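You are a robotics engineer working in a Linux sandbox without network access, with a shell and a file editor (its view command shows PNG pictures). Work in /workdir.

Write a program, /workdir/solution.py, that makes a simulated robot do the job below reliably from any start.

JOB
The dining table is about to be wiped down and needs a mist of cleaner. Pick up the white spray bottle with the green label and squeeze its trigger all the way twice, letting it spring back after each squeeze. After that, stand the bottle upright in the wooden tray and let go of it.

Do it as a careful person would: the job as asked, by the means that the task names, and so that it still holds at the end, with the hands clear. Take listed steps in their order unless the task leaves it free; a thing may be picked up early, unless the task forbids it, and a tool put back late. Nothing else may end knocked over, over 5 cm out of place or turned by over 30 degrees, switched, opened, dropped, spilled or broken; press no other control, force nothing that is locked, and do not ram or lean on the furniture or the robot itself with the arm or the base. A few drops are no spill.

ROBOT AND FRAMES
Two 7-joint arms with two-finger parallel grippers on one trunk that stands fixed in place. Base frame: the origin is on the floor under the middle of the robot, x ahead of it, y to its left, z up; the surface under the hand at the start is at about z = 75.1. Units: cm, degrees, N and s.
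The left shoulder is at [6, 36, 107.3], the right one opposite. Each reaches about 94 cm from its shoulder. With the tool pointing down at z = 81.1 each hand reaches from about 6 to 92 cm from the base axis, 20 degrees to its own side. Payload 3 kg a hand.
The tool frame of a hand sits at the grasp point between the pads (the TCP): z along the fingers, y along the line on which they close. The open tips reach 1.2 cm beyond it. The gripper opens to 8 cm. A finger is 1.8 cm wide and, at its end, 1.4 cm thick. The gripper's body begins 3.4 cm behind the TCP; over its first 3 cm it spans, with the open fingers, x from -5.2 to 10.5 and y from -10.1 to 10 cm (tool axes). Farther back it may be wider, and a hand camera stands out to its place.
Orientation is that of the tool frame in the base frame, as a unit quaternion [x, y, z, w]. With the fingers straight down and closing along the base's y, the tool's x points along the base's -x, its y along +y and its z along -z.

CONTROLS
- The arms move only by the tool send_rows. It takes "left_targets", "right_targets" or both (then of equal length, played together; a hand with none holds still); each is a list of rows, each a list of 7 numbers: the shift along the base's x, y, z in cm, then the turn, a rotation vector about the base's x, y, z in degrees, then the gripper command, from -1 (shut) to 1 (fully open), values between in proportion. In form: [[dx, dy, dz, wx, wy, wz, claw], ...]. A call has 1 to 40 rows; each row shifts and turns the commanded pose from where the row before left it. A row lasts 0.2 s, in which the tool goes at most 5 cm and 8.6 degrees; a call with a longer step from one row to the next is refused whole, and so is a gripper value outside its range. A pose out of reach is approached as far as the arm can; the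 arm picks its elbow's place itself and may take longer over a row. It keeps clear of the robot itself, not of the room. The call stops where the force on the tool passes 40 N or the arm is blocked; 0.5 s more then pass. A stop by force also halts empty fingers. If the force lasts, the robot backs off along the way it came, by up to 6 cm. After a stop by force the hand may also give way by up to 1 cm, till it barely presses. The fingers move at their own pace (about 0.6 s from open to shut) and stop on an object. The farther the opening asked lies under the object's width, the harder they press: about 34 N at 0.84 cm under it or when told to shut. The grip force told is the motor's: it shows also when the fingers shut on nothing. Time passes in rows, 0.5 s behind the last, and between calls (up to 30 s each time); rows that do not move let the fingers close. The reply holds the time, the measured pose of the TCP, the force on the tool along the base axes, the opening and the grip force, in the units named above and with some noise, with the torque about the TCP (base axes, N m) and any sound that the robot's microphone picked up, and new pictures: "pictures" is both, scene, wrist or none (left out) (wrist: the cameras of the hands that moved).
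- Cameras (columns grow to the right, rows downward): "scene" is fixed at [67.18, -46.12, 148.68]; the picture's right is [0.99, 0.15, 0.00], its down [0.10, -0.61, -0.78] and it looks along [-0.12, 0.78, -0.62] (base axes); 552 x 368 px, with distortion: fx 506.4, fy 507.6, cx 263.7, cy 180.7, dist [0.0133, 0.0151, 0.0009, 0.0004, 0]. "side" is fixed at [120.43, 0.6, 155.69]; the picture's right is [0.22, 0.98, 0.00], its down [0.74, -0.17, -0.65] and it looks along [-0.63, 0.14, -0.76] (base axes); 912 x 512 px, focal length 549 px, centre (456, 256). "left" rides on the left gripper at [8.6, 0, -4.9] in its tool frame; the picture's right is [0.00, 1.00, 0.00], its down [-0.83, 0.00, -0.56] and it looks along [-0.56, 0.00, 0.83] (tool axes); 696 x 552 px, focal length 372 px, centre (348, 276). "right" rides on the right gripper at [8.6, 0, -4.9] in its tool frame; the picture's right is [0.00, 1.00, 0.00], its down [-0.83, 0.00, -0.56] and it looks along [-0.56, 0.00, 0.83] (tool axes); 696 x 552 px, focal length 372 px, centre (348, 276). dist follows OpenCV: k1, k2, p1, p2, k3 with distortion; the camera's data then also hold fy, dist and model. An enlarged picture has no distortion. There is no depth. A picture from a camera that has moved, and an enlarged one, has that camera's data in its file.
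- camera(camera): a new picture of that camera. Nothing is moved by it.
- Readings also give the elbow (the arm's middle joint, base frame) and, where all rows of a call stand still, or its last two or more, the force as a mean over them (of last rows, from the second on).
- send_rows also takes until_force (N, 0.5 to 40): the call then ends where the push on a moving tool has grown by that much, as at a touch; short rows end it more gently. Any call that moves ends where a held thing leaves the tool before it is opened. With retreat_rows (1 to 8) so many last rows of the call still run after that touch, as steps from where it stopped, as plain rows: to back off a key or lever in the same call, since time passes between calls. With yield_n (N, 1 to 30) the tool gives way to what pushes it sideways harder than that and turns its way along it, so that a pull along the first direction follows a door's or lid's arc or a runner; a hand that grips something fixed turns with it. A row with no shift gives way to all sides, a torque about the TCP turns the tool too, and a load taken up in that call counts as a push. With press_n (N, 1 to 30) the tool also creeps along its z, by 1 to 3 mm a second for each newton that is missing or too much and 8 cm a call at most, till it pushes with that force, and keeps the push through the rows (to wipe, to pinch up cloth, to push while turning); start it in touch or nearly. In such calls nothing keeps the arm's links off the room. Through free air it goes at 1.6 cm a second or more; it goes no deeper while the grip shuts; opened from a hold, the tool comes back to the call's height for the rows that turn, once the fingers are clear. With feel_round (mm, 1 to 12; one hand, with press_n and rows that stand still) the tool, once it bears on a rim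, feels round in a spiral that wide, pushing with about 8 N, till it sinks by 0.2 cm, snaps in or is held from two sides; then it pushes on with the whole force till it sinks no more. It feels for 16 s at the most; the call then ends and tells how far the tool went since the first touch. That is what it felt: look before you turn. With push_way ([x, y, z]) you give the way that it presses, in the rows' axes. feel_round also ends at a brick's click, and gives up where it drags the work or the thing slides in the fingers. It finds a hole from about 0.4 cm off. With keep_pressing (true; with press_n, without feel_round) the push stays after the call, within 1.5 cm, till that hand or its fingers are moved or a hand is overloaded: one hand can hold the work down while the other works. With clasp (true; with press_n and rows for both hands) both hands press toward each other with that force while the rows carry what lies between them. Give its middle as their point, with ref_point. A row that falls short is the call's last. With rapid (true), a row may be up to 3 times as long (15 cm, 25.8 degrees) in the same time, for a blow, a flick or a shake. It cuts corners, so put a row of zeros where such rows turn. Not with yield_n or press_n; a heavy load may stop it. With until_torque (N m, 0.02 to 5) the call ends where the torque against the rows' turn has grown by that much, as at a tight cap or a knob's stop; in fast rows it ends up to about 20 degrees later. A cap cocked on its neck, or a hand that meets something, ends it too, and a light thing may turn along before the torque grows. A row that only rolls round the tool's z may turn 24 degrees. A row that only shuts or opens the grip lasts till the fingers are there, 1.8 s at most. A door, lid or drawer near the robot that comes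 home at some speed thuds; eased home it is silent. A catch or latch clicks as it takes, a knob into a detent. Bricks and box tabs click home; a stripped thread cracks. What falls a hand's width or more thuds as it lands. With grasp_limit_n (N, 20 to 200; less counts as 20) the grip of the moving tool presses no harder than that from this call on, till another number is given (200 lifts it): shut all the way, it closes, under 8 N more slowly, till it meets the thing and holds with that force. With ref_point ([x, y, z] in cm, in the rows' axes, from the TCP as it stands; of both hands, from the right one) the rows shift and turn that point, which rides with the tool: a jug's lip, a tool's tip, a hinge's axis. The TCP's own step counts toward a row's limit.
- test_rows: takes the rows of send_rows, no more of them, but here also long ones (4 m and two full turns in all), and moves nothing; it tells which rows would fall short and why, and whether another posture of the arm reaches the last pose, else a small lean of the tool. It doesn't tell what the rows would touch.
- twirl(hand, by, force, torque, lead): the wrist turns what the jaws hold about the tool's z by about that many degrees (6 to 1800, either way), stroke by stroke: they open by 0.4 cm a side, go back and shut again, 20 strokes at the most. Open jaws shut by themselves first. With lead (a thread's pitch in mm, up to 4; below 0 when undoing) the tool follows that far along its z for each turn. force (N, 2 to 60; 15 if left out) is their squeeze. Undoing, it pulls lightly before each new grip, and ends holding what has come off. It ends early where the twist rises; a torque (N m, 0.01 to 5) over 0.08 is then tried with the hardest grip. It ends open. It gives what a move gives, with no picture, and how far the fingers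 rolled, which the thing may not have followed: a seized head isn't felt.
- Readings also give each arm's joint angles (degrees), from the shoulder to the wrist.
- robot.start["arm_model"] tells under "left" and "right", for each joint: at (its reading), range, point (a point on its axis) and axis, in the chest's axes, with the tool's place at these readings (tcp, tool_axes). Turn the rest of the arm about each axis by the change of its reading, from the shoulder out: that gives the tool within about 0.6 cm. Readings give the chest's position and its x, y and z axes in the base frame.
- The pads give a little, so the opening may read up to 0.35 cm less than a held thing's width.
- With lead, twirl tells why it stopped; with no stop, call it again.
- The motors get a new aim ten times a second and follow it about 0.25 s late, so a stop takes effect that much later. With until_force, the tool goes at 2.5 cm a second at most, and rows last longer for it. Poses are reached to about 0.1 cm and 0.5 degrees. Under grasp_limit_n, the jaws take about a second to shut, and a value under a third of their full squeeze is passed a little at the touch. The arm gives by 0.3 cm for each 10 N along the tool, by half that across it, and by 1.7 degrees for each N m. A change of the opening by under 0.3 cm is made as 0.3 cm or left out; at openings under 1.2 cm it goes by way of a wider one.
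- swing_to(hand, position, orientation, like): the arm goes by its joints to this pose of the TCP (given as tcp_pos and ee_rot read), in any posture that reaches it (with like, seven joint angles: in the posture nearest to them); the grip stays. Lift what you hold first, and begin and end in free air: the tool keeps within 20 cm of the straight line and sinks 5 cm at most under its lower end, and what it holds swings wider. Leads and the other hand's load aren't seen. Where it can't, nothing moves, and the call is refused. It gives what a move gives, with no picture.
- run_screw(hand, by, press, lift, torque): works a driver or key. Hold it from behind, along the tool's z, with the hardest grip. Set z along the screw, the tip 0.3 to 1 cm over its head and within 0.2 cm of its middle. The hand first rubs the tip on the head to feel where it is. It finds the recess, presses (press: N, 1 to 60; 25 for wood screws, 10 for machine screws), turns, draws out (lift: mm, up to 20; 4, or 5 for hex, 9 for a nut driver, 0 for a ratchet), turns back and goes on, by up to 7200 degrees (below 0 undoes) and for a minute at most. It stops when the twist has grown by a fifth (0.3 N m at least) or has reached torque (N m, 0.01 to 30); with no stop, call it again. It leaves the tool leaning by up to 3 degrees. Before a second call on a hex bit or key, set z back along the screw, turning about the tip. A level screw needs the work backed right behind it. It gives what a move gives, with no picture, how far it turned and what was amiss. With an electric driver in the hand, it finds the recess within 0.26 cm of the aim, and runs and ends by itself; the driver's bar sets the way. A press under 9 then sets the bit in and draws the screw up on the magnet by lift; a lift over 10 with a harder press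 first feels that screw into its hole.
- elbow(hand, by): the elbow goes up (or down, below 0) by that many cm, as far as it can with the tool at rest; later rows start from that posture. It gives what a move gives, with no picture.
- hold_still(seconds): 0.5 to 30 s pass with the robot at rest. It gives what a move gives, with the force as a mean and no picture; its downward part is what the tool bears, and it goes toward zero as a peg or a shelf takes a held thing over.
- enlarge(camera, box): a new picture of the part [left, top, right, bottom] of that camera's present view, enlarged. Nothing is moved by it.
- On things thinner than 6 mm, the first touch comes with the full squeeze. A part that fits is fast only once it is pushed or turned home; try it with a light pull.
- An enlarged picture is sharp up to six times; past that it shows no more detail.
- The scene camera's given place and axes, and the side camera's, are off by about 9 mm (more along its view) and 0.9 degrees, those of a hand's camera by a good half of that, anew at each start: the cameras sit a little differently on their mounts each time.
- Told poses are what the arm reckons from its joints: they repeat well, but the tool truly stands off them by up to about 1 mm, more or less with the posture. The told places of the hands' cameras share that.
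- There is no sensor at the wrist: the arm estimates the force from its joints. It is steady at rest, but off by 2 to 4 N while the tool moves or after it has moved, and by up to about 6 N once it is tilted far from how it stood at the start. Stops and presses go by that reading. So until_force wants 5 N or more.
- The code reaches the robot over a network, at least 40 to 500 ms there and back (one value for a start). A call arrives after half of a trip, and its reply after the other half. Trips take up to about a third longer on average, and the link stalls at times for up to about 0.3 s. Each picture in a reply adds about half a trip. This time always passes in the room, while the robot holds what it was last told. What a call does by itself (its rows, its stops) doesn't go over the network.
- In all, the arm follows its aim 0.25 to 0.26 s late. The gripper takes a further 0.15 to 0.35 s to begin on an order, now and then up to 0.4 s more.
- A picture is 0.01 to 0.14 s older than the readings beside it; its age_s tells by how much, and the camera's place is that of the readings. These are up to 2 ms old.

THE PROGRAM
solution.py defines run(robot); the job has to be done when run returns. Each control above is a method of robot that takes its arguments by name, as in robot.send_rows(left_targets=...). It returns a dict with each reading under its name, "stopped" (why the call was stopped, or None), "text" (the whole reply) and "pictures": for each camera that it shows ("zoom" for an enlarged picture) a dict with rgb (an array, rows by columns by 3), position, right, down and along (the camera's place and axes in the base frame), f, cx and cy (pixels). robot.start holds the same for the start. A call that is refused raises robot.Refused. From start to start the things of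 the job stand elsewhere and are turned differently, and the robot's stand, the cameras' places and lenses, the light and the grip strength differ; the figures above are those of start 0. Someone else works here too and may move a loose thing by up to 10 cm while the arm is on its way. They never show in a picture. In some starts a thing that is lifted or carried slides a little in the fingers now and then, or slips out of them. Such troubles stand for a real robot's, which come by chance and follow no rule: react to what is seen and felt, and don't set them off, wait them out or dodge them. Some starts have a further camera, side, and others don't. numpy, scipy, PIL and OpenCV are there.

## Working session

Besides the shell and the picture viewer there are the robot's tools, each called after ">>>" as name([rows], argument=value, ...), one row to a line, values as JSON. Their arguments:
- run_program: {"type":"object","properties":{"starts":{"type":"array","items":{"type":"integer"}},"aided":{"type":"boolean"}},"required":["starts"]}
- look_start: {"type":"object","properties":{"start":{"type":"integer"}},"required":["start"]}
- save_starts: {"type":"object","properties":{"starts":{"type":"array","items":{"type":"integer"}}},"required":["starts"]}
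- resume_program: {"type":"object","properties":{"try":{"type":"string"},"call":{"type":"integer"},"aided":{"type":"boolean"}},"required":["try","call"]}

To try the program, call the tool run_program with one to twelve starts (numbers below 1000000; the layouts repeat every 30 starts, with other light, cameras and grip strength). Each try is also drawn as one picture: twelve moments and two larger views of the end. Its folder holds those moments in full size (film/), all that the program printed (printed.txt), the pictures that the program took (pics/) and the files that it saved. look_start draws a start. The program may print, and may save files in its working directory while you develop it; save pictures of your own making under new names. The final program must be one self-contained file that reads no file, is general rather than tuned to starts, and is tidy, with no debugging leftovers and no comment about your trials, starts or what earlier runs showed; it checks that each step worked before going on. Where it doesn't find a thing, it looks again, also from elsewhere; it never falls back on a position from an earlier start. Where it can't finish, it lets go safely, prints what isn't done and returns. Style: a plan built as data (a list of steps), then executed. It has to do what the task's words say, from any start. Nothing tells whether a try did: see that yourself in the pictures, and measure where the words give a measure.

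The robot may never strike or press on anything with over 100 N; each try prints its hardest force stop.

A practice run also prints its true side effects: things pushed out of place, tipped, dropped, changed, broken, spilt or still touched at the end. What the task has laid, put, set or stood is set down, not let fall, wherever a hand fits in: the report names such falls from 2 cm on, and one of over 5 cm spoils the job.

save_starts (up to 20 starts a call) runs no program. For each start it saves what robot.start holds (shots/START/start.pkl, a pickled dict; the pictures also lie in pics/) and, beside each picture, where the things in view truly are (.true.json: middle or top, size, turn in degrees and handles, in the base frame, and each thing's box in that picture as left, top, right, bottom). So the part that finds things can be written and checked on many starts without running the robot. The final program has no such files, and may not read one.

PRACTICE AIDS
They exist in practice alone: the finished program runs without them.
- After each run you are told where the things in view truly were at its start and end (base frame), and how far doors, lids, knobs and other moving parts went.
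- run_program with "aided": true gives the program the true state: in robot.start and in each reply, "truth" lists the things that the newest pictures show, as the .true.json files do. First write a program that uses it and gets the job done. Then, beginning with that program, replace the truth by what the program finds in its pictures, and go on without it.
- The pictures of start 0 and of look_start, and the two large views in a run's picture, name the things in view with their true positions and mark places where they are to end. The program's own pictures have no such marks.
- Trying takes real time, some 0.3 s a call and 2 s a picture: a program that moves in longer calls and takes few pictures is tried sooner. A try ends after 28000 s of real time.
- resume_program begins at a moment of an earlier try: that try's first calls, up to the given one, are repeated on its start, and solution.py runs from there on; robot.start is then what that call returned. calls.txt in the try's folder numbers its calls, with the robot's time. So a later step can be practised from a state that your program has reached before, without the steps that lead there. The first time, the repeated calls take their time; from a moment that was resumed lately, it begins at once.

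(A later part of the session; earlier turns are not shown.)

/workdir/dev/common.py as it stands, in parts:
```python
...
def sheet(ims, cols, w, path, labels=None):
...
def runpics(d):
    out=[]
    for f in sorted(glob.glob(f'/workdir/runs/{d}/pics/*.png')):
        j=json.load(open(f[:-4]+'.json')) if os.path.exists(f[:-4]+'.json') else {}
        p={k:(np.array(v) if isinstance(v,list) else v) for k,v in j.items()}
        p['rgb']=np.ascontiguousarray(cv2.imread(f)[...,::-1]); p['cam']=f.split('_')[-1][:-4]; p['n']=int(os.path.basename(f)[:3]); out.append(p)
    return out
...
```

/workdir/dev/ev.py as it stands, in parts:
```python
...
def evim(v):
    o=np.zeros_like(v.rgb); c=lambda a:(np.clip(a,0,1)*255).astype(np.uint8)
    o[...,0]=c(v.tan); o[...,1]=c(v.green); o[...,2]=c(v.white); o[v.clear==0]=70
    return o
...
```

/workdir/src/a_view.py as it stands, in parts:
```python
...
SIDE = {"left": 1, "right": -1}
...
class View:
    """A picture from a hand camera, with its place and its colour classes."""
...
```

```bash
cd /workdir; cat src/d_job.py
```

```text
from c_arms import *
# ---------------------------------------------------------------- the job

SQUEEZES = 2
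ATTEMPTS = 8
LOW_LIFT, SPRAY_LIFT, RIM_LIFT = 4.0, 6.5, TRAY_TOP + 2.3  # heights of the bottle's foot over the table
STANDOFF = 7.5
PINCH_AT = np.array([1.45, 0, 21.2])  # midway between the trigger's face and the collar's back
PINCH_FOLLOW = 0.5  # how far that middle moves as the trigger comes in
PINCHED_GAP = (4.6, 5.42)  # from the collar's back to the trigger at its end stop

# Poses of the left and the right hand from which they look the table over.
LOOKOUTS = [
    ((62, 29, 126, 60, -34), (62, -21, 126, -60, -34)),
    ((62, 42, 124, -70, -5), (62, -38, 124, 70, -5)),
    ((56, 32, 132, -10, -15), (56, -14, 132, 10, -15)),
    ((68, 24, 128, -20, 10), (68, -20, 128, 0, 5)),
    ((42, 18, 136, 0, -20), (42, -30, 136, 0, -20)),
    ((58, 6, 130, -30, -10), (56, -44, 130, -10, -10)),
]
SURVEYS = 3


class Job:
    """What is known about the table, and the steps of which plans are made."""

    def __init__(self, robot):
        self.arms = Arms(robot)
        self.table_z = self.edge_x = self.clutter = None
        self.bottle = self.tray = None
        self.grip = None  # set while the bottle is held
        self.near = set()  # hands whose fingers are at the bottle
        self.squeezes = 0

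    # ---- looking

    def views_from(self, lookout):
        ways = {hand: [np.array(pose, float)] for hand, pose in zip(SIDE, lookout)}
        self.arms.play({hand: self.arms.rows(hand, way, TRAVEL) for hand, way in ways.items()})
        return [self.arms.look(hand) for hand in SIDE]

    def survey(self):
        """Calibrates the hand cameras and maps what lies on the table; returns the pairs of views."""
        pairs = []
        for lookout in LOOKOUTS:
            pairs.append(self.views_from(lookout))
            views = sum(pairs, [])
            result = calibrate(views) if len(pairs) >= SURVEYS else None
            if result:
                break
        else:
            raise Setback("the table top can't be made out")
        self.arms.mounts, self.table_z, self.edge_x = result
        grid = plane_grid(self.table_z, 1.0)
        seen = sum(view.sample(view.clear, grid) for view in views)
        bright = sum(view.sample(view.clear * (view.rgb[..., 1] > 85), grid) for view in views)
        covered = ((seen >= 2) & (bright >= 0.8 * seen)).astype(np.uint8)
        self.clutter = grid[cv2.morphologyEx(covered, cv2.MORPH_OPEN, np.ones((3, 3), np.uint8)) > 0]
        return pairs

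    def look_around(self):
        """Finds the tray and the bottle, going from lookout to lookout till both are seen."""
        first = self.table_z is None
        pairs = self.survey()[::-1] if first else []
        further = LOOKOUTS[SURVEYS - 1:] + LOOKOUTS[:SURVEYS - 1]
        self.bottle = self.tray = None
        for views in itertools.chain(pairs, map(self.views_from, further)):
            self.tray = self.tray or find_tray(views, self.table_z)
            self.bottle = self.bottle or self.locate_bottle(views)
            if self.bottle and self.tray:
                break
        else:
            raise Setback("the tray isn't in sight" if self.bottle else "the spray bottle isn't in sight")
        if first:
            apart = np.linalg.norm(self.clutter - self.bottle.foot, axis=1) > 10
            self.clutter = self.clutter[apart & (self.tray.distance(self.clutter) > 4)]

    def locate_bottle(self, views):
        bottle = find_bottle(views, self.table_z + TRAY_FLOOR / 2)
        if bottle and bottle.tilt < 6 and self.tray:
            return Bottle.standing(self.ground(bottle.foot), bottle.heading).fitted(views, STANDING_STEPS)
        return bottle if self.tray else None

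    def watch_tray(self, views):
        self.tray = find_tray(views, self.table_z) or self.tray

    def measure_hang(self):
        """The bottle as the free hand sees it hanging; the grip is corrected for any sliding."""
        view = self.arms.look(OTHER[self.grip.hand])
        pose = self.arms.pose(self.grip.hand)
        bottle = self.grip.bottle(pose).fitted([view], (0.6, 0, 0.6, 0, 4, 0, 0), weights=(0, 1, 0))
        evidence, area = bottle.support([view])
        if evidence[1] < 0.5 * area[1]:
            raise Setback("the trigger isn't where it should hang")
        along = tool_axes(pose)[:, 2] @ bottle.axes @ turn("z", self.grip.twist)
        self.grip = replace(self.grip, at=(pose[:3] - bottle.foot) @ bottle.axes,
                            lean=np.degrees(np.arctan2(along[0], -along[2])))
        return bottle

    def trigger_pull(self):
        """By how many degrees the trigger is drawn in, as the pinching hand's camera sees it."""
        view = self.arms.look(OTHER[self.grip.hand])
        fits = [replace(self.held(), pull=pull).fitted([view], (0.3, 0, 0.3, 0, 0, 0, 4), 3, (0, 1, 0)) for pull in (0, 16)]
        return max(fits, key=lambda bottle: bottle.support([view])[0][1]).pull

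    # ---- choosing places

    def ground(self, point):
        """The spot of the table, or of the tray's floor, under this point."""
        return np.append(point[:2], self.table_z + TRAY_FLOOR * (self.tray.distance(point) < 0))

    def raised(self, point, lift):
        return np.append(point[:2], self.table_z + lift)

    def wall_room(self, foot, heading):
        """The room between the bottle's foot and the tray's wall, on either side of it."""
        distances = self.tray.distance(Bottle.standing(foot, heading).point(FOOTPRINT))
        return max(distances.min(), -distances.max() - TRAY_WALL)

    def free_spots(self, start):
        """Spots of bare table with their costs, which favour short ways well in from the edge."""
        spots = box(range(46, 90, 2), range(-24, 26, 2), [self.table_z])
        room = self.tray.distance(spots)
        if len(self.clutter):
            room = np.minimum(room, np.linalg.norm(spots[:, None] - self.clutter, axis=2).min(1))
        inward = spots[:, 0] - self.edge_x
        way = np.linalg.norm(spots - start, axis=1) + np.linalg.norm(spots - self.tray.middle, axis=1)
        costs = np.maximum(26 - inward, 0) + 0.5 * np.maximum(11 - room, 0) + 0.15 * way
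        return [(costs[i], spots[i]) for i in np.argsort(costs) if room[i] > 7.5 and inward[i] > 5]

    def spray_place(self, grip, start):
        """(cost, spot, heading) for spraying over bare table where both hands get at the bottle, or None."""
        places = []
        for (cost, spot), heading in itertools.product(self.free_spots(start), (0, -15, 15, -30, 30)):
            jet = spot + np.outer((15, 30, 45), turn("z", heading)[:, 0])
            places.append((cost + 0.05 * abs(heading) + 0.5 * max(10 - self.tray.distance(jet).min(), 0), spot, heading))
        for cost, spot, heading in sorted(places, key=lambda place: place[0]):
            bottle = Bottle.standing(self.raised(spot, RIM_LIFT), heading)
            if grip.reaches(bottle.foot, heading) and in_reach(OTHER[grip.hand], pinch_pose(bottle, OTHER[grip.hand])):
                return cost, spot, heading
        return None

    def tray_place(self, grip, start, start_heading):
        """(cost, spot, heading) for standing the bottle well clear of the tray's walls, or None."""
        places = []
        for offset in box(range(-16, 17, 2), range(-10, 11, 2), [TRAY_FLOOR]):
            spot = self.tray.middle + turn("z", self.tray.heading) @ offset
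            for swing in (0, -30, 30, -60, 60):
                room = self.wall_room(spot, start_heading + swing)
                if room > 3:
                    cost = 1.5 * max(8 - room, 0) + 0.1 * np.linalg.norm(spot - start) + 0.03 * abs(swing)
                    places.append((cost + 0.12 * np.linalg.norm(offset), spot, start_heading + swing))
        places.sort(key=lambda place: place[0])
        return next((place for place in places if grip.reaches(self.raised(place[1], RIM_LIFT), place[2])), None)

    def relay_place(self, grip, start, start_heading):
        """(cost, spot, heading) for standing the bottle where the hand nearest the tray can take it, or None."""
        taker = head_grip(min(SIDE, key=lambda hand: np.linalg.norm(shoulder(hand) - self.tray.middle)), 0, 0)
        for (cost, spot), swing in itertools.product(self.free_spots(start), (0, -30, 30, -60, 60)):
            foot, heading = self.raised(spot, RIM_LIFT + 1), start_heading + swing
            if grip.reaches(foot, heading) and taker.reaches(foot, heading):
                return cost, spot, heading
        return None

    # ---- planning

    def plan(self):
        """The steps that are left, as a list of (step, arguments)."""
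        if self.bottle.tilt >= 6:
            return [(self.stand_up, ()), (self.set_down, ())]
        to_spray = SQUEEZES - self.squeezes
        if not to_spray and self.tray.distance(self.bottle.point(FOOTPRINT)).max() < 0:
            return []
        spraying = [(self.aim, ()), (self.reach_for_trigger, ()), *[(self.squeeze, ())] * to_spray,
                    (self.leave_trigger, ())] if to_spray else []
        grip = self.direct_grip(to_spray)
        if grip:
            return [(self.pick_up, (grip,)), *spraying, (self.carry_to_tray, ()), (self.set_down, ())]
        return [(self.pick_up, (self.relay_grip(),)), (self.carry_to_other_hand, ()), (self.set_down, ())]

    def approach(self, grip):
        """The way to the standing bottle: over it, in front of it, at it."""
        grasp = grip.pose(self.bottle.foot, self.bottle.heading)
        before = backed(grasp, STANDOFF)
        return [shifted(before, UP * max(self.table_z + 33 + abs(grip.lean) / 9 - before[2], 0)), before, grasp]

    def can_take(self, grip):
        return all(in_reach(grip.hand, pose) for pose in self.approach(grip)) and grip.reaches(
            self.bottle.foot + LOW_LIFT * UP, self.bottle.heading)

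    def direct_grip(self, to_spray):
        """The best grip that serves from here to the tray, or None."""
        routes = []
        for grip in itertools.starmap(head_grip, itertools.product(SIDE, (0, 180), (0, 15, -15))):
            places = [(0.15 * abs(grip.lean) + grip.twist / 90, self.bottle.foot, self.bottle.heading)]
            if not self.can_take(grip):
                continue
            if to_spray:
                places.append(self.spray_place(grip, self.bottle.foot))
            if places[-1]:
                places.append(self.tray_place(grip, *places[-1][1:]))
            if places[-1]:
                way = self.approach(grip) + [grip.pose(self.raised(spot, RIM_LIFT), to) for _, spot, to in places[1:]]
                swing = np.abs(np.diff([pose[3] for pose in way])).sum()
                routes.append((sum(place[0] for place in places) + 0.02 * swing, grip, way))
        routes.sort(key=lambda route: route[0])
        return next((grip for _, grip, way in routes if self.arms.can_follow(grip.hand, way)), None)

    def relay_grip(self):
        """Any grip with which the bottle can be brought nearer."""
        grips = [head_grip(hand, twist, lean) for lean in (0, 15, -15, 30, -30) for hand in SIDE for twist in (0, 180)]
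        grips += [neck_grip(hand, side + slant, 78) for slant in (0, 15, -15) for hand in SIDE for side in (90, -90)]
        for grip in filter(self.can_take, grips):
            place = self.relay_place(grip, self.bottle.foot, self.bottle.heading)
            if place and self.arms.can_follow(grip.hand, self.approach(grip) + [grip.pose(*place[1:])]):
                return grip
        raise Setback("the spray bottle is out of reach")

    # ---- holding and carrying

    def held(self):
        """Where the held bottle is; a setback if it has left the fingers."""
        if not self.holding():
            raise Setback("the bottle isn't in the fingers")
        return self.grip.bottle(self.arms.pose(self.grip.hand))

    def holding(self):
        return self.grip is not None and 1.7 < self.arms.gap(self.grip.hand) < 3.6

    def pick_up(self, grip):
        hand, planned = grip.hand, self.bottle
        self.arms.move({hand: self.approach(grip)[:2]})
        views = [self.arms.look(hand)]
        self.bottle = planned.fitted(views, STANDING_STEPS)
        if self.bottle.match(views) < 0.65 or np.linalg.norm(self.bottle.foot - planned.foot) > 2.5:
            raise Setback("the bottle is no longer where it stood")
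        _, before, grasp = self.approach(grip)
        self.arms.opening[hand] = grip.opening
        self.arms.move({hand: [backed(before, -2.5)]}, CARRY)
        self.near.add(hand)
        self.close_in(hand, grasp)
        views = [self.arms.look(hand)]
        evidence, area = self.bottle.support(views)
        if evidence[0] < 0.6 * area[0]:
            raise Setback("the bottle isn't between the fingers")
        self.watch_tray(views + [self.arms.look(OTHER[hand])])
        self.arms.set_fingers(hand, SHUT)
        self.grip = grip
        self.held()

    def close_in(self, hand, pose):
        """Brings open fingers round the bottle, and stops if they meet anything."""
        for _ in range(2):
            if not self.arms.feel(hand, pose, 8) and self.arms.is_at(hand, pose):
                return
        raise Setback(f"the {hand} hand was stopped short of the bottle")

    def carry(self, spot, heading, lift):
        """Carries the bottle upright and close over the table, higher only where the tray's wall is in the way."""
        hand, bottle = self.grip.hand, self.held()
        start, goal = self.arms.pose(hand), self.grip.pose(self.raised(spot, lift), heading)
        passing = [self.grip.bottle(pose) for pose in np.linspace(start, goal, 30)]
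        clear = min(self.wall_room(b.foot, b.heading) for b in passing) > min(2.0, self.wall_room(bottle.foot, bottle.heading) - 0.2)
        level = self.table_z + self.grip.at[2] + (LOW_LIFT if clear and lift < RIM_LIFT else RIM_LIFT)
        way = [np.array([*pose[:2], level, *pose[3:]]) for pose in (start, goal)]
        self.arms.move({hand: way + [goal]}, CARRY)
        self.held()

    def carry_to(self, place, lift):
        if place is None:
            raise Setback("no place for the bottle is in reach of this grip")
        self.carry(place[1], place[2], lift)

    def aim(self):
        self.carry_to(self.spray_place(self.grip, self.held().foot), SPRAY_LIFT)

    def carry_to_other_hand(self):
        self.carry_to(self.relay_place(self.grip, self.held().foot, self.held().heading), LOW_LIFT)

    def carry_to_tray(self):
        for _ in range(3):
            self.carry_to(self.tray_place(self.grip, self.held().foot, self.held().heading), RIM_LIFT)
            self.watch_tray([self.arms.look(hand) for hand in SIDE])
            if self.tray.distance(self.held().point(FOOTPRINT)).max() < -TRAY_WALL - 1.5:
                return
        raise Setback("the bottle isn't over the tray")

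    def lower(self, hand, height):
        """Lowers the hand till what it holds, about this high in the air, is felt to stand; tells whether it does."""
        goal = shifted(self.arms.pose(hand), -height * UP)
        if height > 4:
            self.arms.play({hand: self.arms.rows(hand, [shifted(goal, 3 * UP)], CARRY)})
        last = np.inf
        for _ in range(5):
            if not self.arms.feel(hand, shifted(goal, -1.5 * UP), 7) or self.arms.gap(hand) < 1.7:
                break
            if last - self.arms.pose(hand)[2] < 0.4:
                return True
            last = self.arms.pose(hand)[2]
        return False

    def set_down(self):
        hand, foot = self.grip.hand, self.held().foot
        stands = self.lower(hand, foot[2] - self.ground(foot)[2])
        self.held()
        if not stands:
            raise Setback("the bottle was not felt to touch down")
        self.let_go(hand)

    def let_go(self, hand):
        """Opens the fingers and takes the hand off the bottle, straight back and then up."""
        opening = OPEN
        if self.grip and self.grip.hand == hand:
            opening, self.grip = self.grip.opening, None
        if self.arms.opening[hand] == SHUT:
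            self.arms.set_fingers(hand, opening)
        self.near.discard(hand)
        clear = backed(self.arms.pose(hand), STANDOFF)
        above = shifted(clear, UP * max(self.table_z + 33 + abs(clear[4]) / 9 - clear[2], 0))
        self.arms.play({hand: self.arms.rows(hand, [clear, above], CARRY)})
        self.arms.opening[hand] = OPEN

    def stand_up(self):
        raise Setback("the bottle has fallen over")

    # ---- the trigger

    def reach_for_trigger(self):
        """Puts the free hand's open fingers before the trigger and behind the collar."""
        hand = OTHER[self.grip.hand]
        pinch = pinch_pose(self.held(), hand)
        self.arms.move({hand: [shifted(backed(pinch, 17), 3 * UP), backed(pinch, STANDOFF)]})
        self.held()
        pinch = pinch_pose(self.measure_hang(), hand)
        self.near.add(hand)
        self.arms.move({hand: [backed(pinch, 3.5)]}, CARRY)
        self.held()
        self.close_in(hand, pinch)

    def squeeze(self):
        """Pinches the trigger to its end stop against the collar, then lets it spring back."""
        hand = OTHER[self.grip.hand]
        rest = self.arms.pose(hand)
        follow = -PINCH_FOLLOW * self.held().axes[:, 0]
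        self.arms.opening[hand] = SHUT
        for share in (1.0, 1.6):
            self.arms.play({hand: self.arms.rows(hand, [shifted(rest, share * follow)], CARRY) + self.arms.rest(hand, 2)})
            if self.arms.gap(hand) < PINCHED_GAP[1]:
                break
        self.held()
        self.trigger_pull()  # DEV
        if not PINCHED_GAP[0] < self.arms.gap(hand) < PINCHED_GAP[1]:
            raise Setback("the trigger did not come in all the way")
        self.squeezes += 1
        self.arms.opening[hand] = OPEN
        for _ in range(2):
            self.arms.play({hand: self.arms.rows(hand, [rest], CARRY) + self.arms.rest(hand, 2)})
            if self.arms.gap(hand) > OPEN - 0.5 and self.trigger_pull() < 5:
                return
        raise Setback("the trigger was not seen to spring back")

    def leave_trigger(self):
        hand = OTHER[self.grip.hand]
        self.arms.move({hand: [backed(self.arms.pose(hand), 13), ready_pose(hand)]})
        self.near.discard(hand)
        self.held()

    # ---- between plans

    def stand_ready(self):
        self.arms.play({hand: self.arms.rows(hand, [ready_pose(hand)], TRAVEL) for hand in SIDE})

    def make_safe(self):
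        """Stands the bottle down if a hand still has it, and takes both hands clear."""
        for hand in sorted(self.near, key=lambda hand: self.grip is not None and hand == self.grip.hand):
            if self.grip and hand != self.grip.hand and not self.holding() and self.arms.opening[hand] == SHUT:
                self.lower(hand, self.arms.pose(hand)[2] - PINCH_AT[2] - self.table_z)
            elif self.holding() and hand == self.grip.hand:
                foot = self.held().foot
                self.lower(hand, foot[2] - self.ground(foot)[2])
            self.let_go(hand)

    def undone(self):
        left = [f"{SQUEEZES - self.squeezes} of {SQUEEZES} squeezes"] if self.squeezes < SQUEEZES else []
        return " and ".join(left + ["standing the bottle in the tray"])


def pinch_pose(bottle, hand):
    """The level pose in which this hand, coming from its own side, has trigger and collar between its pads."""
    return np.array([*bottle.point(PINCH_AT + (0, 0.15 * SIDE[hand], 0)), bottle.heading - 90 * SIDE[hand], 90])


def run(robot):
    job = Job(robot)
    for _ in range(ATTEMPTS):
        try:
            job.look_around()
            job.stand_ready()
            plan = job.plan()
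            if not plan:
                print("Done: the trigger was squeezed twice and the bottle stands in the tray.")
                return
            for step, arguments in plan:
                step(*arguments)
        except (Setback, robot.Refused) as setback:
            print("Setback:", setback)
            job.make_safe()
    print("Not done:", job.undone())
```

```bash
cd /workdir; cat dev/common.py dev/ev.py; sed -n 1,40p dev/t_cal.py; ls runs/006_start8 runs/006_start8/pics; sed -E 's/ q\[[-0-9, ]+\]//g; s/\.0([],])/\1/g; s/send_ //; s/, /,/g' runs/006_start8/log.txt
```

```text
import pickle, json, glob, os, numpy as np, cv2
def load(s):
    d=pickle.load(open(f'/workdir/shots/{s}/start.pkl','rb'))
    T={}
    for f in glob.glob(f'/workdir/shots/{s}/pics/*.true.json'):
        cam=f.split('_')[-1].split('.')[0]
        for t in json.load(open(f))['things']:
            T.setdefault(t['name'],dict(t,boxes={}))['boxes'][cam]=t.get('box')
    return d,T
def sheet(ims, cols, w, path, labels=None):
    out=[]
    h=max(int(im.shape[0]*w/im.shape[1]) for im in ims)
    for i,im in enumerate(ims):
        r=cv2.resize(np.ascontiguousarray(im),(w,int(im.shape[0]*w/im.shape[1])),interpolation=cv2.INTER_AREA)
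        t=np.zeros((h,w,3),np.uint8); t[:r.shape[0]]=r
        if labels: cv2.putText(t,str(labels[i]),(4,18),0,0.6,(255,255,0),2)
        out.append(t)
    while len(out)%cols: out.append(np.zeros_like(out[0]))
    g=np.vstack([np.hstack(out[i:i+cols]) for i in range(0,len(out),cols)])
    cv2.imwrite(path,g[...,::-1])
def proj(p,X):
    d=np.asarray(X,float)-p['position']; z=d@p['along']
    x=(d@p['right'])/z; y=(d@p['down'])/z
    if p.get('dist') is not None:
        k1,k2,p1,p2,k3=p['dist']; r=x*x+y*y; g=1+r*(k1+r*(k2+r*k3))
        x,y=x*g+2*p1*x*y+p2*(r+2*x*x), y*g+p1*(r+2*y*y)+2*p2*x*y
    return np.stack([p['cx']+p['f']*x,p['cy']+p.get('fy',p['f'])*y],-1)
def rectify(p,O,ex,ey,xr,yr,s,grid=True):
    xs=np.arange(xr[0],xr[1],1/s); ys=np.arange(yr[1],yr[0],-1/s)
    X=np.asarray(O)+xs[None,:,None]*np.asarray(ex)+ys[:,None,None]*np.asarray(ey)
    uv=proj(p,X).astype(np.float32)-0.5
    im=cv2.remap(np.ascontiguousarray(p['rgb']),uv[...,0],uv[...,1],cv2.INTER_CUBIC)
    if grid:
        o=im.copy()
        for x in range(int(np.ceil(xr[0])),int(xr[1])+1):
            u=int(round((x-xr[0])*s)); cv2.line(o,(u,0),(u,im.shape[0]),(255,0,255),1); 
        for y in range(int(np.ceil(yr[0])),int(yr[1])+1):
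            v=int(round((yr[1]-y)*s)); cv2.line(o,(0,v),(im.shape[1],v),(255,0,255),1)
        im=cv2.addWeighted(im,0.6,o,0.4,0)
        for x in range(int(np.ceil(xr[0])),int(xr[1])+1): cv2.putText(im,str(x),(int((x-xr[0])*s)+2,12),0,0.4,(0,200,255),1)
        for y in range(int(np.ceil(yr[0])),int(yr[1])+1): cv2.putText(im,str(y),(2,int((yr[1]-y)*s)-2),0,0.4,(0,200,255),1)
    return im
def runpics(d):
    out=[]
    for f in sorted(glob.glob(f'/workdir/runs/{d}/pics/*.png')):
        j=json.load(open(f[:-4]+'.json')) if os.path.exists(f[:-4]+'.json') else {}
        p={k:(np.array(v) if isinstance(v,list) else v) for k,v in j.items()}
        p['rgb']=np.ascontiguousarray(cv2.imread(f)[...,::-1]); p['cam']=f.split('_')[-1][:-4]; p['n']=int(os.path.basename(f)[:3]); out.append(p)
    return out
import sys; sys.path.insert(0,'/workdir/src')
CAMP=np.array([8.6,0,-4.9]); CAMR=np.array([[0,1,0],[-0.8262,0,-0.5634],[-0.5634,0,0.8262]]).T
def toolof(p):
    R=np.array([p['right'],p['down'],p['along']]).T@CAMR.T
    return p['position']-R@CAMP,R
from t_cal import *
def evim(v):
    o=np.zeros_like(v.rgb); c=lambda a:(np.clip(a,0,1)*255).astype(np.uint8)
    o[...,0]=c(v.tan); o[...,1]=c(v.green); o[...,2]=c(v.white); o[v.clear==0]=70
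    return o
if __name__=='__main__':
    ims=[];lab=[]
    for a in sys.argv[1:]:
        d,idx=a.split(':'); P=[p for p in runpics(d) if p['n']>0 and p['cam'] in SIDE]
        for i in idx.split(','):
            v=mk(P[int(i)]); ims+=[v.rgb,evim(v)]; lab+=[f'{d} {i}','']
    sheet(ims,6,320,'/tmp/a.png',lab)
from common import *
from a_view import *
import time
def mk(p,hand=None,gap=8):
    t,R=toolof(p)
    return View(hand or p['cam'],p,[t+box((-2,2),(s*(gap/2-1.2),s*(gap/2+3)),(-4,2.2))@R.T for s in (1,-1)])
if __name__=='__main__':
  np.set_printoptions(precision=2,suppress=True,linewidth=150)
  for s in (1,2,4,5,6,7):
    V=[mk(p) for p in runpics(f'005_start{s}') if p['n']>0][:6]
    t=time.time(); print(s,*calibrate(V),round(time.time()-t,1))
runs/006_start8:
calls.txt
film
film.png
log.txt
pics
printed.txt
solution.py

runs/006_start8/pics:
000_left.json
000_left.png
000_right.json
000_right.png
000_scene.json
000_scene.png
000_side.json
000_side.png
002_left.json
002_left.png
003_right.json
003_right.png
006_left.json
006_left.png
007_right.json
007_right.png
009_left.json
009_left.png
010_right.json
010_right.png
017_left.json
017_left.png
021_left.json
021_left.png
022_right.json
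022_right.png
027_right.json
027_right.png
032_right.json
032_right.png
035_right.json
035_right.png
038_right.json
038_right.png
040_right.json
040_right.png
044_left.json
044_left.png
045_right.json
045_right.png
055_left.json
055_left.png
056_right.json
056_right.png
058_left.json
058_left.png
060_right.json
060_right.png
062_left.json
062_left.png
063_right.json
063_right.png
066_left.json
066_left.png
067_right.json
067_right.png
> look_around ()
   3.0 l[62,29,126] n11 r[62,-21,126] n11 F [-1,0,-0] [2,3,2] gap 8.0 8.0 g 0 0  B[61.3,-13.2,88.6] h-5 t0 trig -0.0
   PIC left  B[61.3,-13.2,88.6] h-5 t0 trig -0.0 T[60.6,36.2] 101
   PIC right  B[61.3,-13.2,88.6] h-5 t0 trig -0.0 T[60.6,36.2] 101
   9.2 l[62,42,124] n19 r[62,-38,123.9] n19 F [1,-0,-0] [0,3,-0] gap 8.0 8.0 g 0 0  B[61.3,-13.2,88.6] h-5 t0 trig -0.0
   PIC left  B[61.3,-13.2,88.6] h-5 t0 trig -0.0 T[60.6,36.2] 101
   PIC right  B[61.3,-13.2,88.6] h-5 t0 trig -0.0 T[60.6,36.2] 101
   13.6 l[56,32,132] n10 r[56,-14,132] n10 F [1,1,-0] [2,2,1] gap 8.0 8.0 g 0 0  B[61.3,-13.2,88.6] h-5 t0 trig -0.0
   PIC left  B[61.3,-13.2,88.6] h-5 t0 trig -0.0 T[60.6,36.2] 101
   PIC right  B[61.3,-13.2,88.6] h-5 t0 trig -0.0 T[60.6,36.2] 101
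   match 0.76 Bottle(mid [61.09,-13.06,88.86] h-5.5 t0.0)
   match 0.76 Bottle(mid [61.09,-13.06,88.86] h-5.5 t0.0)
   match -0.33 Bottle(mid [63.92,-22.5,79.04] h-163.3 t94.0)
< look_around None (Bottle(mid [61.19,-13.07,88.41] h-5.3 t0.0),Tray([60.8,36.2] 101),74.9,42.2,653)
   20.9 l[48,54,121.9] n11 r[48,-54,122] n11 F [-1,2,-0] [2,1,1] gap 8.0 8.0 g 0 0  B[61.3,-13.2,88.6] h-5 t0 trig -0.0
   TEST left_targets every row is in reach
> pick_up (Grip(left [0,0,25] tw0 lean0.0))
   26.7 l[61.2,-13.1,107.4] n17 F [-0,1,-1] [2,2,1] gap 8.0 8.0 g 0 0  B[61.3,-13.2,88.6] h-5 t0 trig -0.0
   PIC left  B[61.3,-13.2,88.6] h-5 t0 trig -0.0 T[60.6,36.2] 101
   match 0.82 Bottle(mid [61.12,-13.05,88.41] h-5.3 t0.0)
   29.0 l[61.1,-13,105] n3 F [-1,1,-0] [1,2,0] gap 8.0 8.0 g 0 0  B[61.3,-13.2,88.6] h-5 t0 trig -0.0
   32.7 l[61.2,-13.1,99.9] n14 F [-1,1,-0] [2,2,1] gap 8.0 8.0 g 0 0  B[61.3,-13.2,88.6] h-5 t0 trig -0.0
   PIC left  B[61.3,-13.2,88.6] h-5 t0 trig -0.0 T[60.6,36.2] 101
   PIC right  B[61.3,-13.2,88.6] h-5 t0 trig -0.0 T[60.6,36.2] 101
> watch_tray ((left,right))
< watch_tray None (Tray([60.8,36.2] 101),30)
   35.9 l[61.2,-13.1,99.9] n1 F [-1,0,-0] [2,2,1] gap 2.41 8.0 g 35 0  B[61.3,-13.2,88.6] h-5 t0 trig -0.0
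< pick_up None Bottle(mid [61.12,-13.05,88.41] h-5.3 t0.0)
> carry ([70,2,74.9],0,6.5)
   39.3 l[70,2.1,106.3] n12 F [-1,1,-9] [1,2,1] gap 2.41 8.0 g 35 0  B[70.2,2,95] h0 t0 trig -0.0
> reach_for_trigger ()
   43.5 r[71.5,-5.5,102.5] n16 F [-2,0,-9] [2,3,1] gap 2.41 8.0 g 36 0  B[70.2,2,95] h0 t0 trig -0.0
> measure_hang ()
   PIC right  B[70.2,2,95] h0 t0 trig -0.0 T[60.6,36.2] 101
< measure_hang Bottle(mid [69.78,2.09,95.16] h0.2 t1.0) Grip(left [0.02,0,24.71] tw0 lean1.2)
   45.9 r[71.4,-1.5,102.9] n4 F [-2,0,-9] [2,3,2] gap 2.41 8.0 g 35 0  B[70.2,2,95] h0 t0 trig -0.0
   48.8 r[71.4,1.9,102.8] n10 F [-2,0,-9] [3,3,2] gap 2.41 8.0 g 35 0  B[70.2,2,95] h0 t0 trig -0.0
> squeeze ()
   50.7 r[71,1.8,102.8] n5 F [-5,1,-6] [6,4,3] gap 2.41 5.29 g 34 34  B[70.3,1.9,95.1] h0 t1 trig 20.0 heard: click
> trigger_pull ()
   PIC right  B[70.3,1.9,95.1] h0 t1 trig 20.0 T[60.6,36.2] 101
< trigger_pull 20.0 
   53.3 r[71.3,1.9,102.9] n5 F [-1,-0,-7] [2,4,3] gap 2.41 8.0 g 35 0  B[70.3,2,95] h0 t0 trig -0.0
> trigger_pull ()
   PIC right  B[70.3,2,95] h0 t0 trig -0.0 T[60.6,36.2] 101
< trigger_pull -20.1 
> squeeze ()
   56.8 r[70.9,1.9,102.8] n5 F [-4,-0,-8] [6,3,2] gap 2.41 5.3 g 35 35  B[70.3,1.9,95] h0 t1 trig 20.0 heard: click
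> trigger_pull ()
   PIC right  B[70.3,1.9,95] h0 t1 trig 20.0 T[60.6,36.2] 101
< trigger_pull 20.0 
   59.5 r[71.2,2,102.9] n5 F [0,1,-8] [2,3,2] gap 2.41 8.0 g 35 0  B[70.3,2,95] h0 t1 trig -0.0
> trigger_pull ()
   PIC right  B[70.3,2,95] h0 t1 trig -0.0 T[60.6,36.2] 101
< trigger_pull -10.5 
> leave_trigger ()
   64.5 r[48,-54.1,122] n16 F [-1,-0,-9] [2,2,2] gap 2.41 8.0 g 35 0  B[70.3,2,95] h0 t1 trig -0.0
> carry ([61.2,34.3,75.8],0.2,8.5)
   68.8 l[61.2,34.3,108.1] n16 F [-0,0,-8] [2,2,1] gap 2.41 8.0 g 35 0  B[61.6,34.2,96.7] h0 t1 trig -0.0
   PIC left  B[61.7,34.2,96.8] h0 t1 trig -0.0 T[60.6,36.2] 101
   PIC right  B[61.7,34.1,96.7] h0 t1 trig -0.0 T[60.6,36.2] 101
> watch_tray ((left,right))
< watch_tray None (Tray([60.5,36.5] 101),73)
> set_down ()
   72.0 l[61.1,34.2,103.5] n4 F [-0,0,-8] [2,2,2] gap 2.41 8.0 g 35 0  B[61.6,34.2,92.1] h0 t1 trig -0.0
   74.8 l[61.3,34.2,101] n12 F [-1,1,-6] [2,2,2] gap 2.41 8.0 g 35 0  B[61.7,34.2,89.6] h0 t1 trig -0.0 stopped in row 9 (left hand): the force on the tool changed by as much as was asked; the c
   76.3 l[61.2,34.3,100.9] n7 F [-1,1,-6] [2,2,2] gap 2.41 8.0 g 35 0  B[61.6,34.2,89.6] h0 t1 trig -0.0 stopped in row 3 (left hand): the force on the tool changed by as much as was asked; the c
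   78.0 l[61.2,34.2,101] n1 F [-1,0,-0] [2,2,1] gap 8.0 8.0 g 0 0  B[61.8,34.2,89.5] h0 t0 trig -0.0
   80.0 l[61.1,34.2,108.5] n5 F [1,1,-0] [2,2,1] gap 8.0 8.0 g 0 0  B[61.8,34.2,89.5] h0 t0 trig -0.0
> look_around ()
   83.1 l[56,32,132] n11 r[56,-14,132] n11 F [-0,1,0] [2,1,3] gap 8.0 8.0 g 0 0  B[61.8,34.2,89.5] h0 t0 trig -0.0
   PIC left  B[61.8,34.2,89.5] h0 t0 trig -0.0 T[60.6,36.2] 101
   PIC right  B[61.8,34.2,89.5] h0 t0 trig -0.0 T[60.6,36.2] 101
   match 0.6 Bottle(mid [62,34.4,88.86] h0.4 t0.0)
   match 0.6 Bottle(mid [62,34.4,88.86] h0.4 t0.0)
   match -0.0 Bottle(mid [69.89,34.65,80.78] h14.6 t106.6)
   87.8 l[68,24,128] n6 r[68,-20,128] n6 F [-1,2,0] [2,1,0] gap 8.0 8.0 g 0 0  B[61.8,34.2,89.5] h0 t0 trig -0.0
   PIC left  B[61.8,34.2,89.5] h0 t0 trig -0.0 T[60.6,36.2] 101
   PIC right  B[61.8,34.2,89.5] h0 t0 trig -0.0 T[60.6,36.2] 101
   match 0.57 Bottle(mid [62.12,34.6,88.86] h-0.7 t0.0)
   match 0.57 Bottle(mid [62.12,34.6,88.86] h-0.7 t0.0)
   match 0.47 Bottle(mid [65.85,50.11,77.57] h12.4 t70.4)
   92.4 l[42,18,136] n9 r[42,-30,136] n9 F [-2,1,-1] [1,2,-1] gap 8.0 8.0 g 0 0  B[61.8,34.2,89.5] h0 t0 trig -0.0
   PIC left  B[61.8,34.2,89.5] h0 t0 trig -0.0 T[60.6,36.2] 101
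   PIC right  B[61.8,34.2,89.5] h0 t0 trig -0.0 T[60.6,36.2] 101
   match 0.69 Bottle(mid [61.85,34.28,88.86] h-1.5 t0.0)
   match 0.69 Bottle(mid [61.85,34.28,88.86] h-1.5 t0.0)
   match -0.71 Bottle(mid [69.76,41.57,76.98] h155.0 t75.2)
   97.0 l[58,6,130] n7 r[56,-44,129.9] n7 F [-1,1,1] [2,3,1] gap 8.0 8.0 g 0 0  B[61.8,34.2,89.5] h0 t0 trig -0.0
   PIC left  B[61.8,34.2,89.5] h0 t0 trig -0.0 T[60.6,36.2] 101
   PIC right  B[61.8,34.2,89.5] h0 t0 trig -0.0 T[60.6,36.2] 101
   match 0.92 Bottle(mid [62.05,34.5,88.86] h-1.1 t0.0)
< look_around None (Bottle(mid [61.92,34.19,89.31] h-0.2 t0.0),Tray([60.8,36.2] 101),74.9,42.2,653)
   102.0 l[48,54.1,122] n13 r[48.1,-54,122] n13 F [1,-0,-1] [2,0,2] gap 8.0 8.0 g 0 0  B[61.8,34.2,89.5] h0 t0 trig -0.0
```

View /workdir/start0/pics/000_side.png

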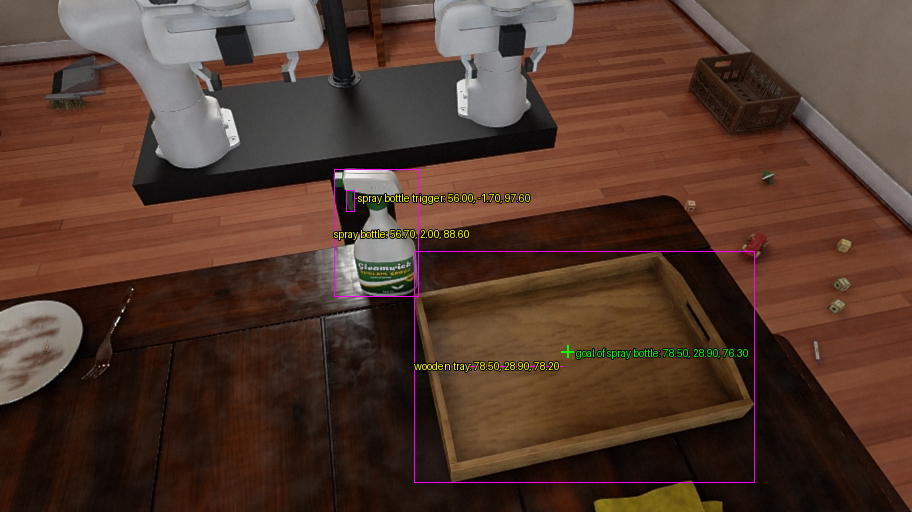

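```bash
cd /workdir/dev; cat > ev2.py <<'E'
from ev import *
ims=[];lab=[]
for a in sys.argv[1:]:
    d,idx=a.split(':'); P=[p for p in runpics(d) if p['n']>0 and p['cam'] in SIDE]
    for i in idx.split(','):
        p=P[int(i)]; v=View(p['cam'],p,[]); ims+=[v.rgb,evim(v)]; lab+=[f'{d} {i}','']
sheet(ims,4,440,'/tmp/a.png',lab)
E
python3 ev2.py 006_start8:7,9,10,11,16,8
```

```text
(no output)
```

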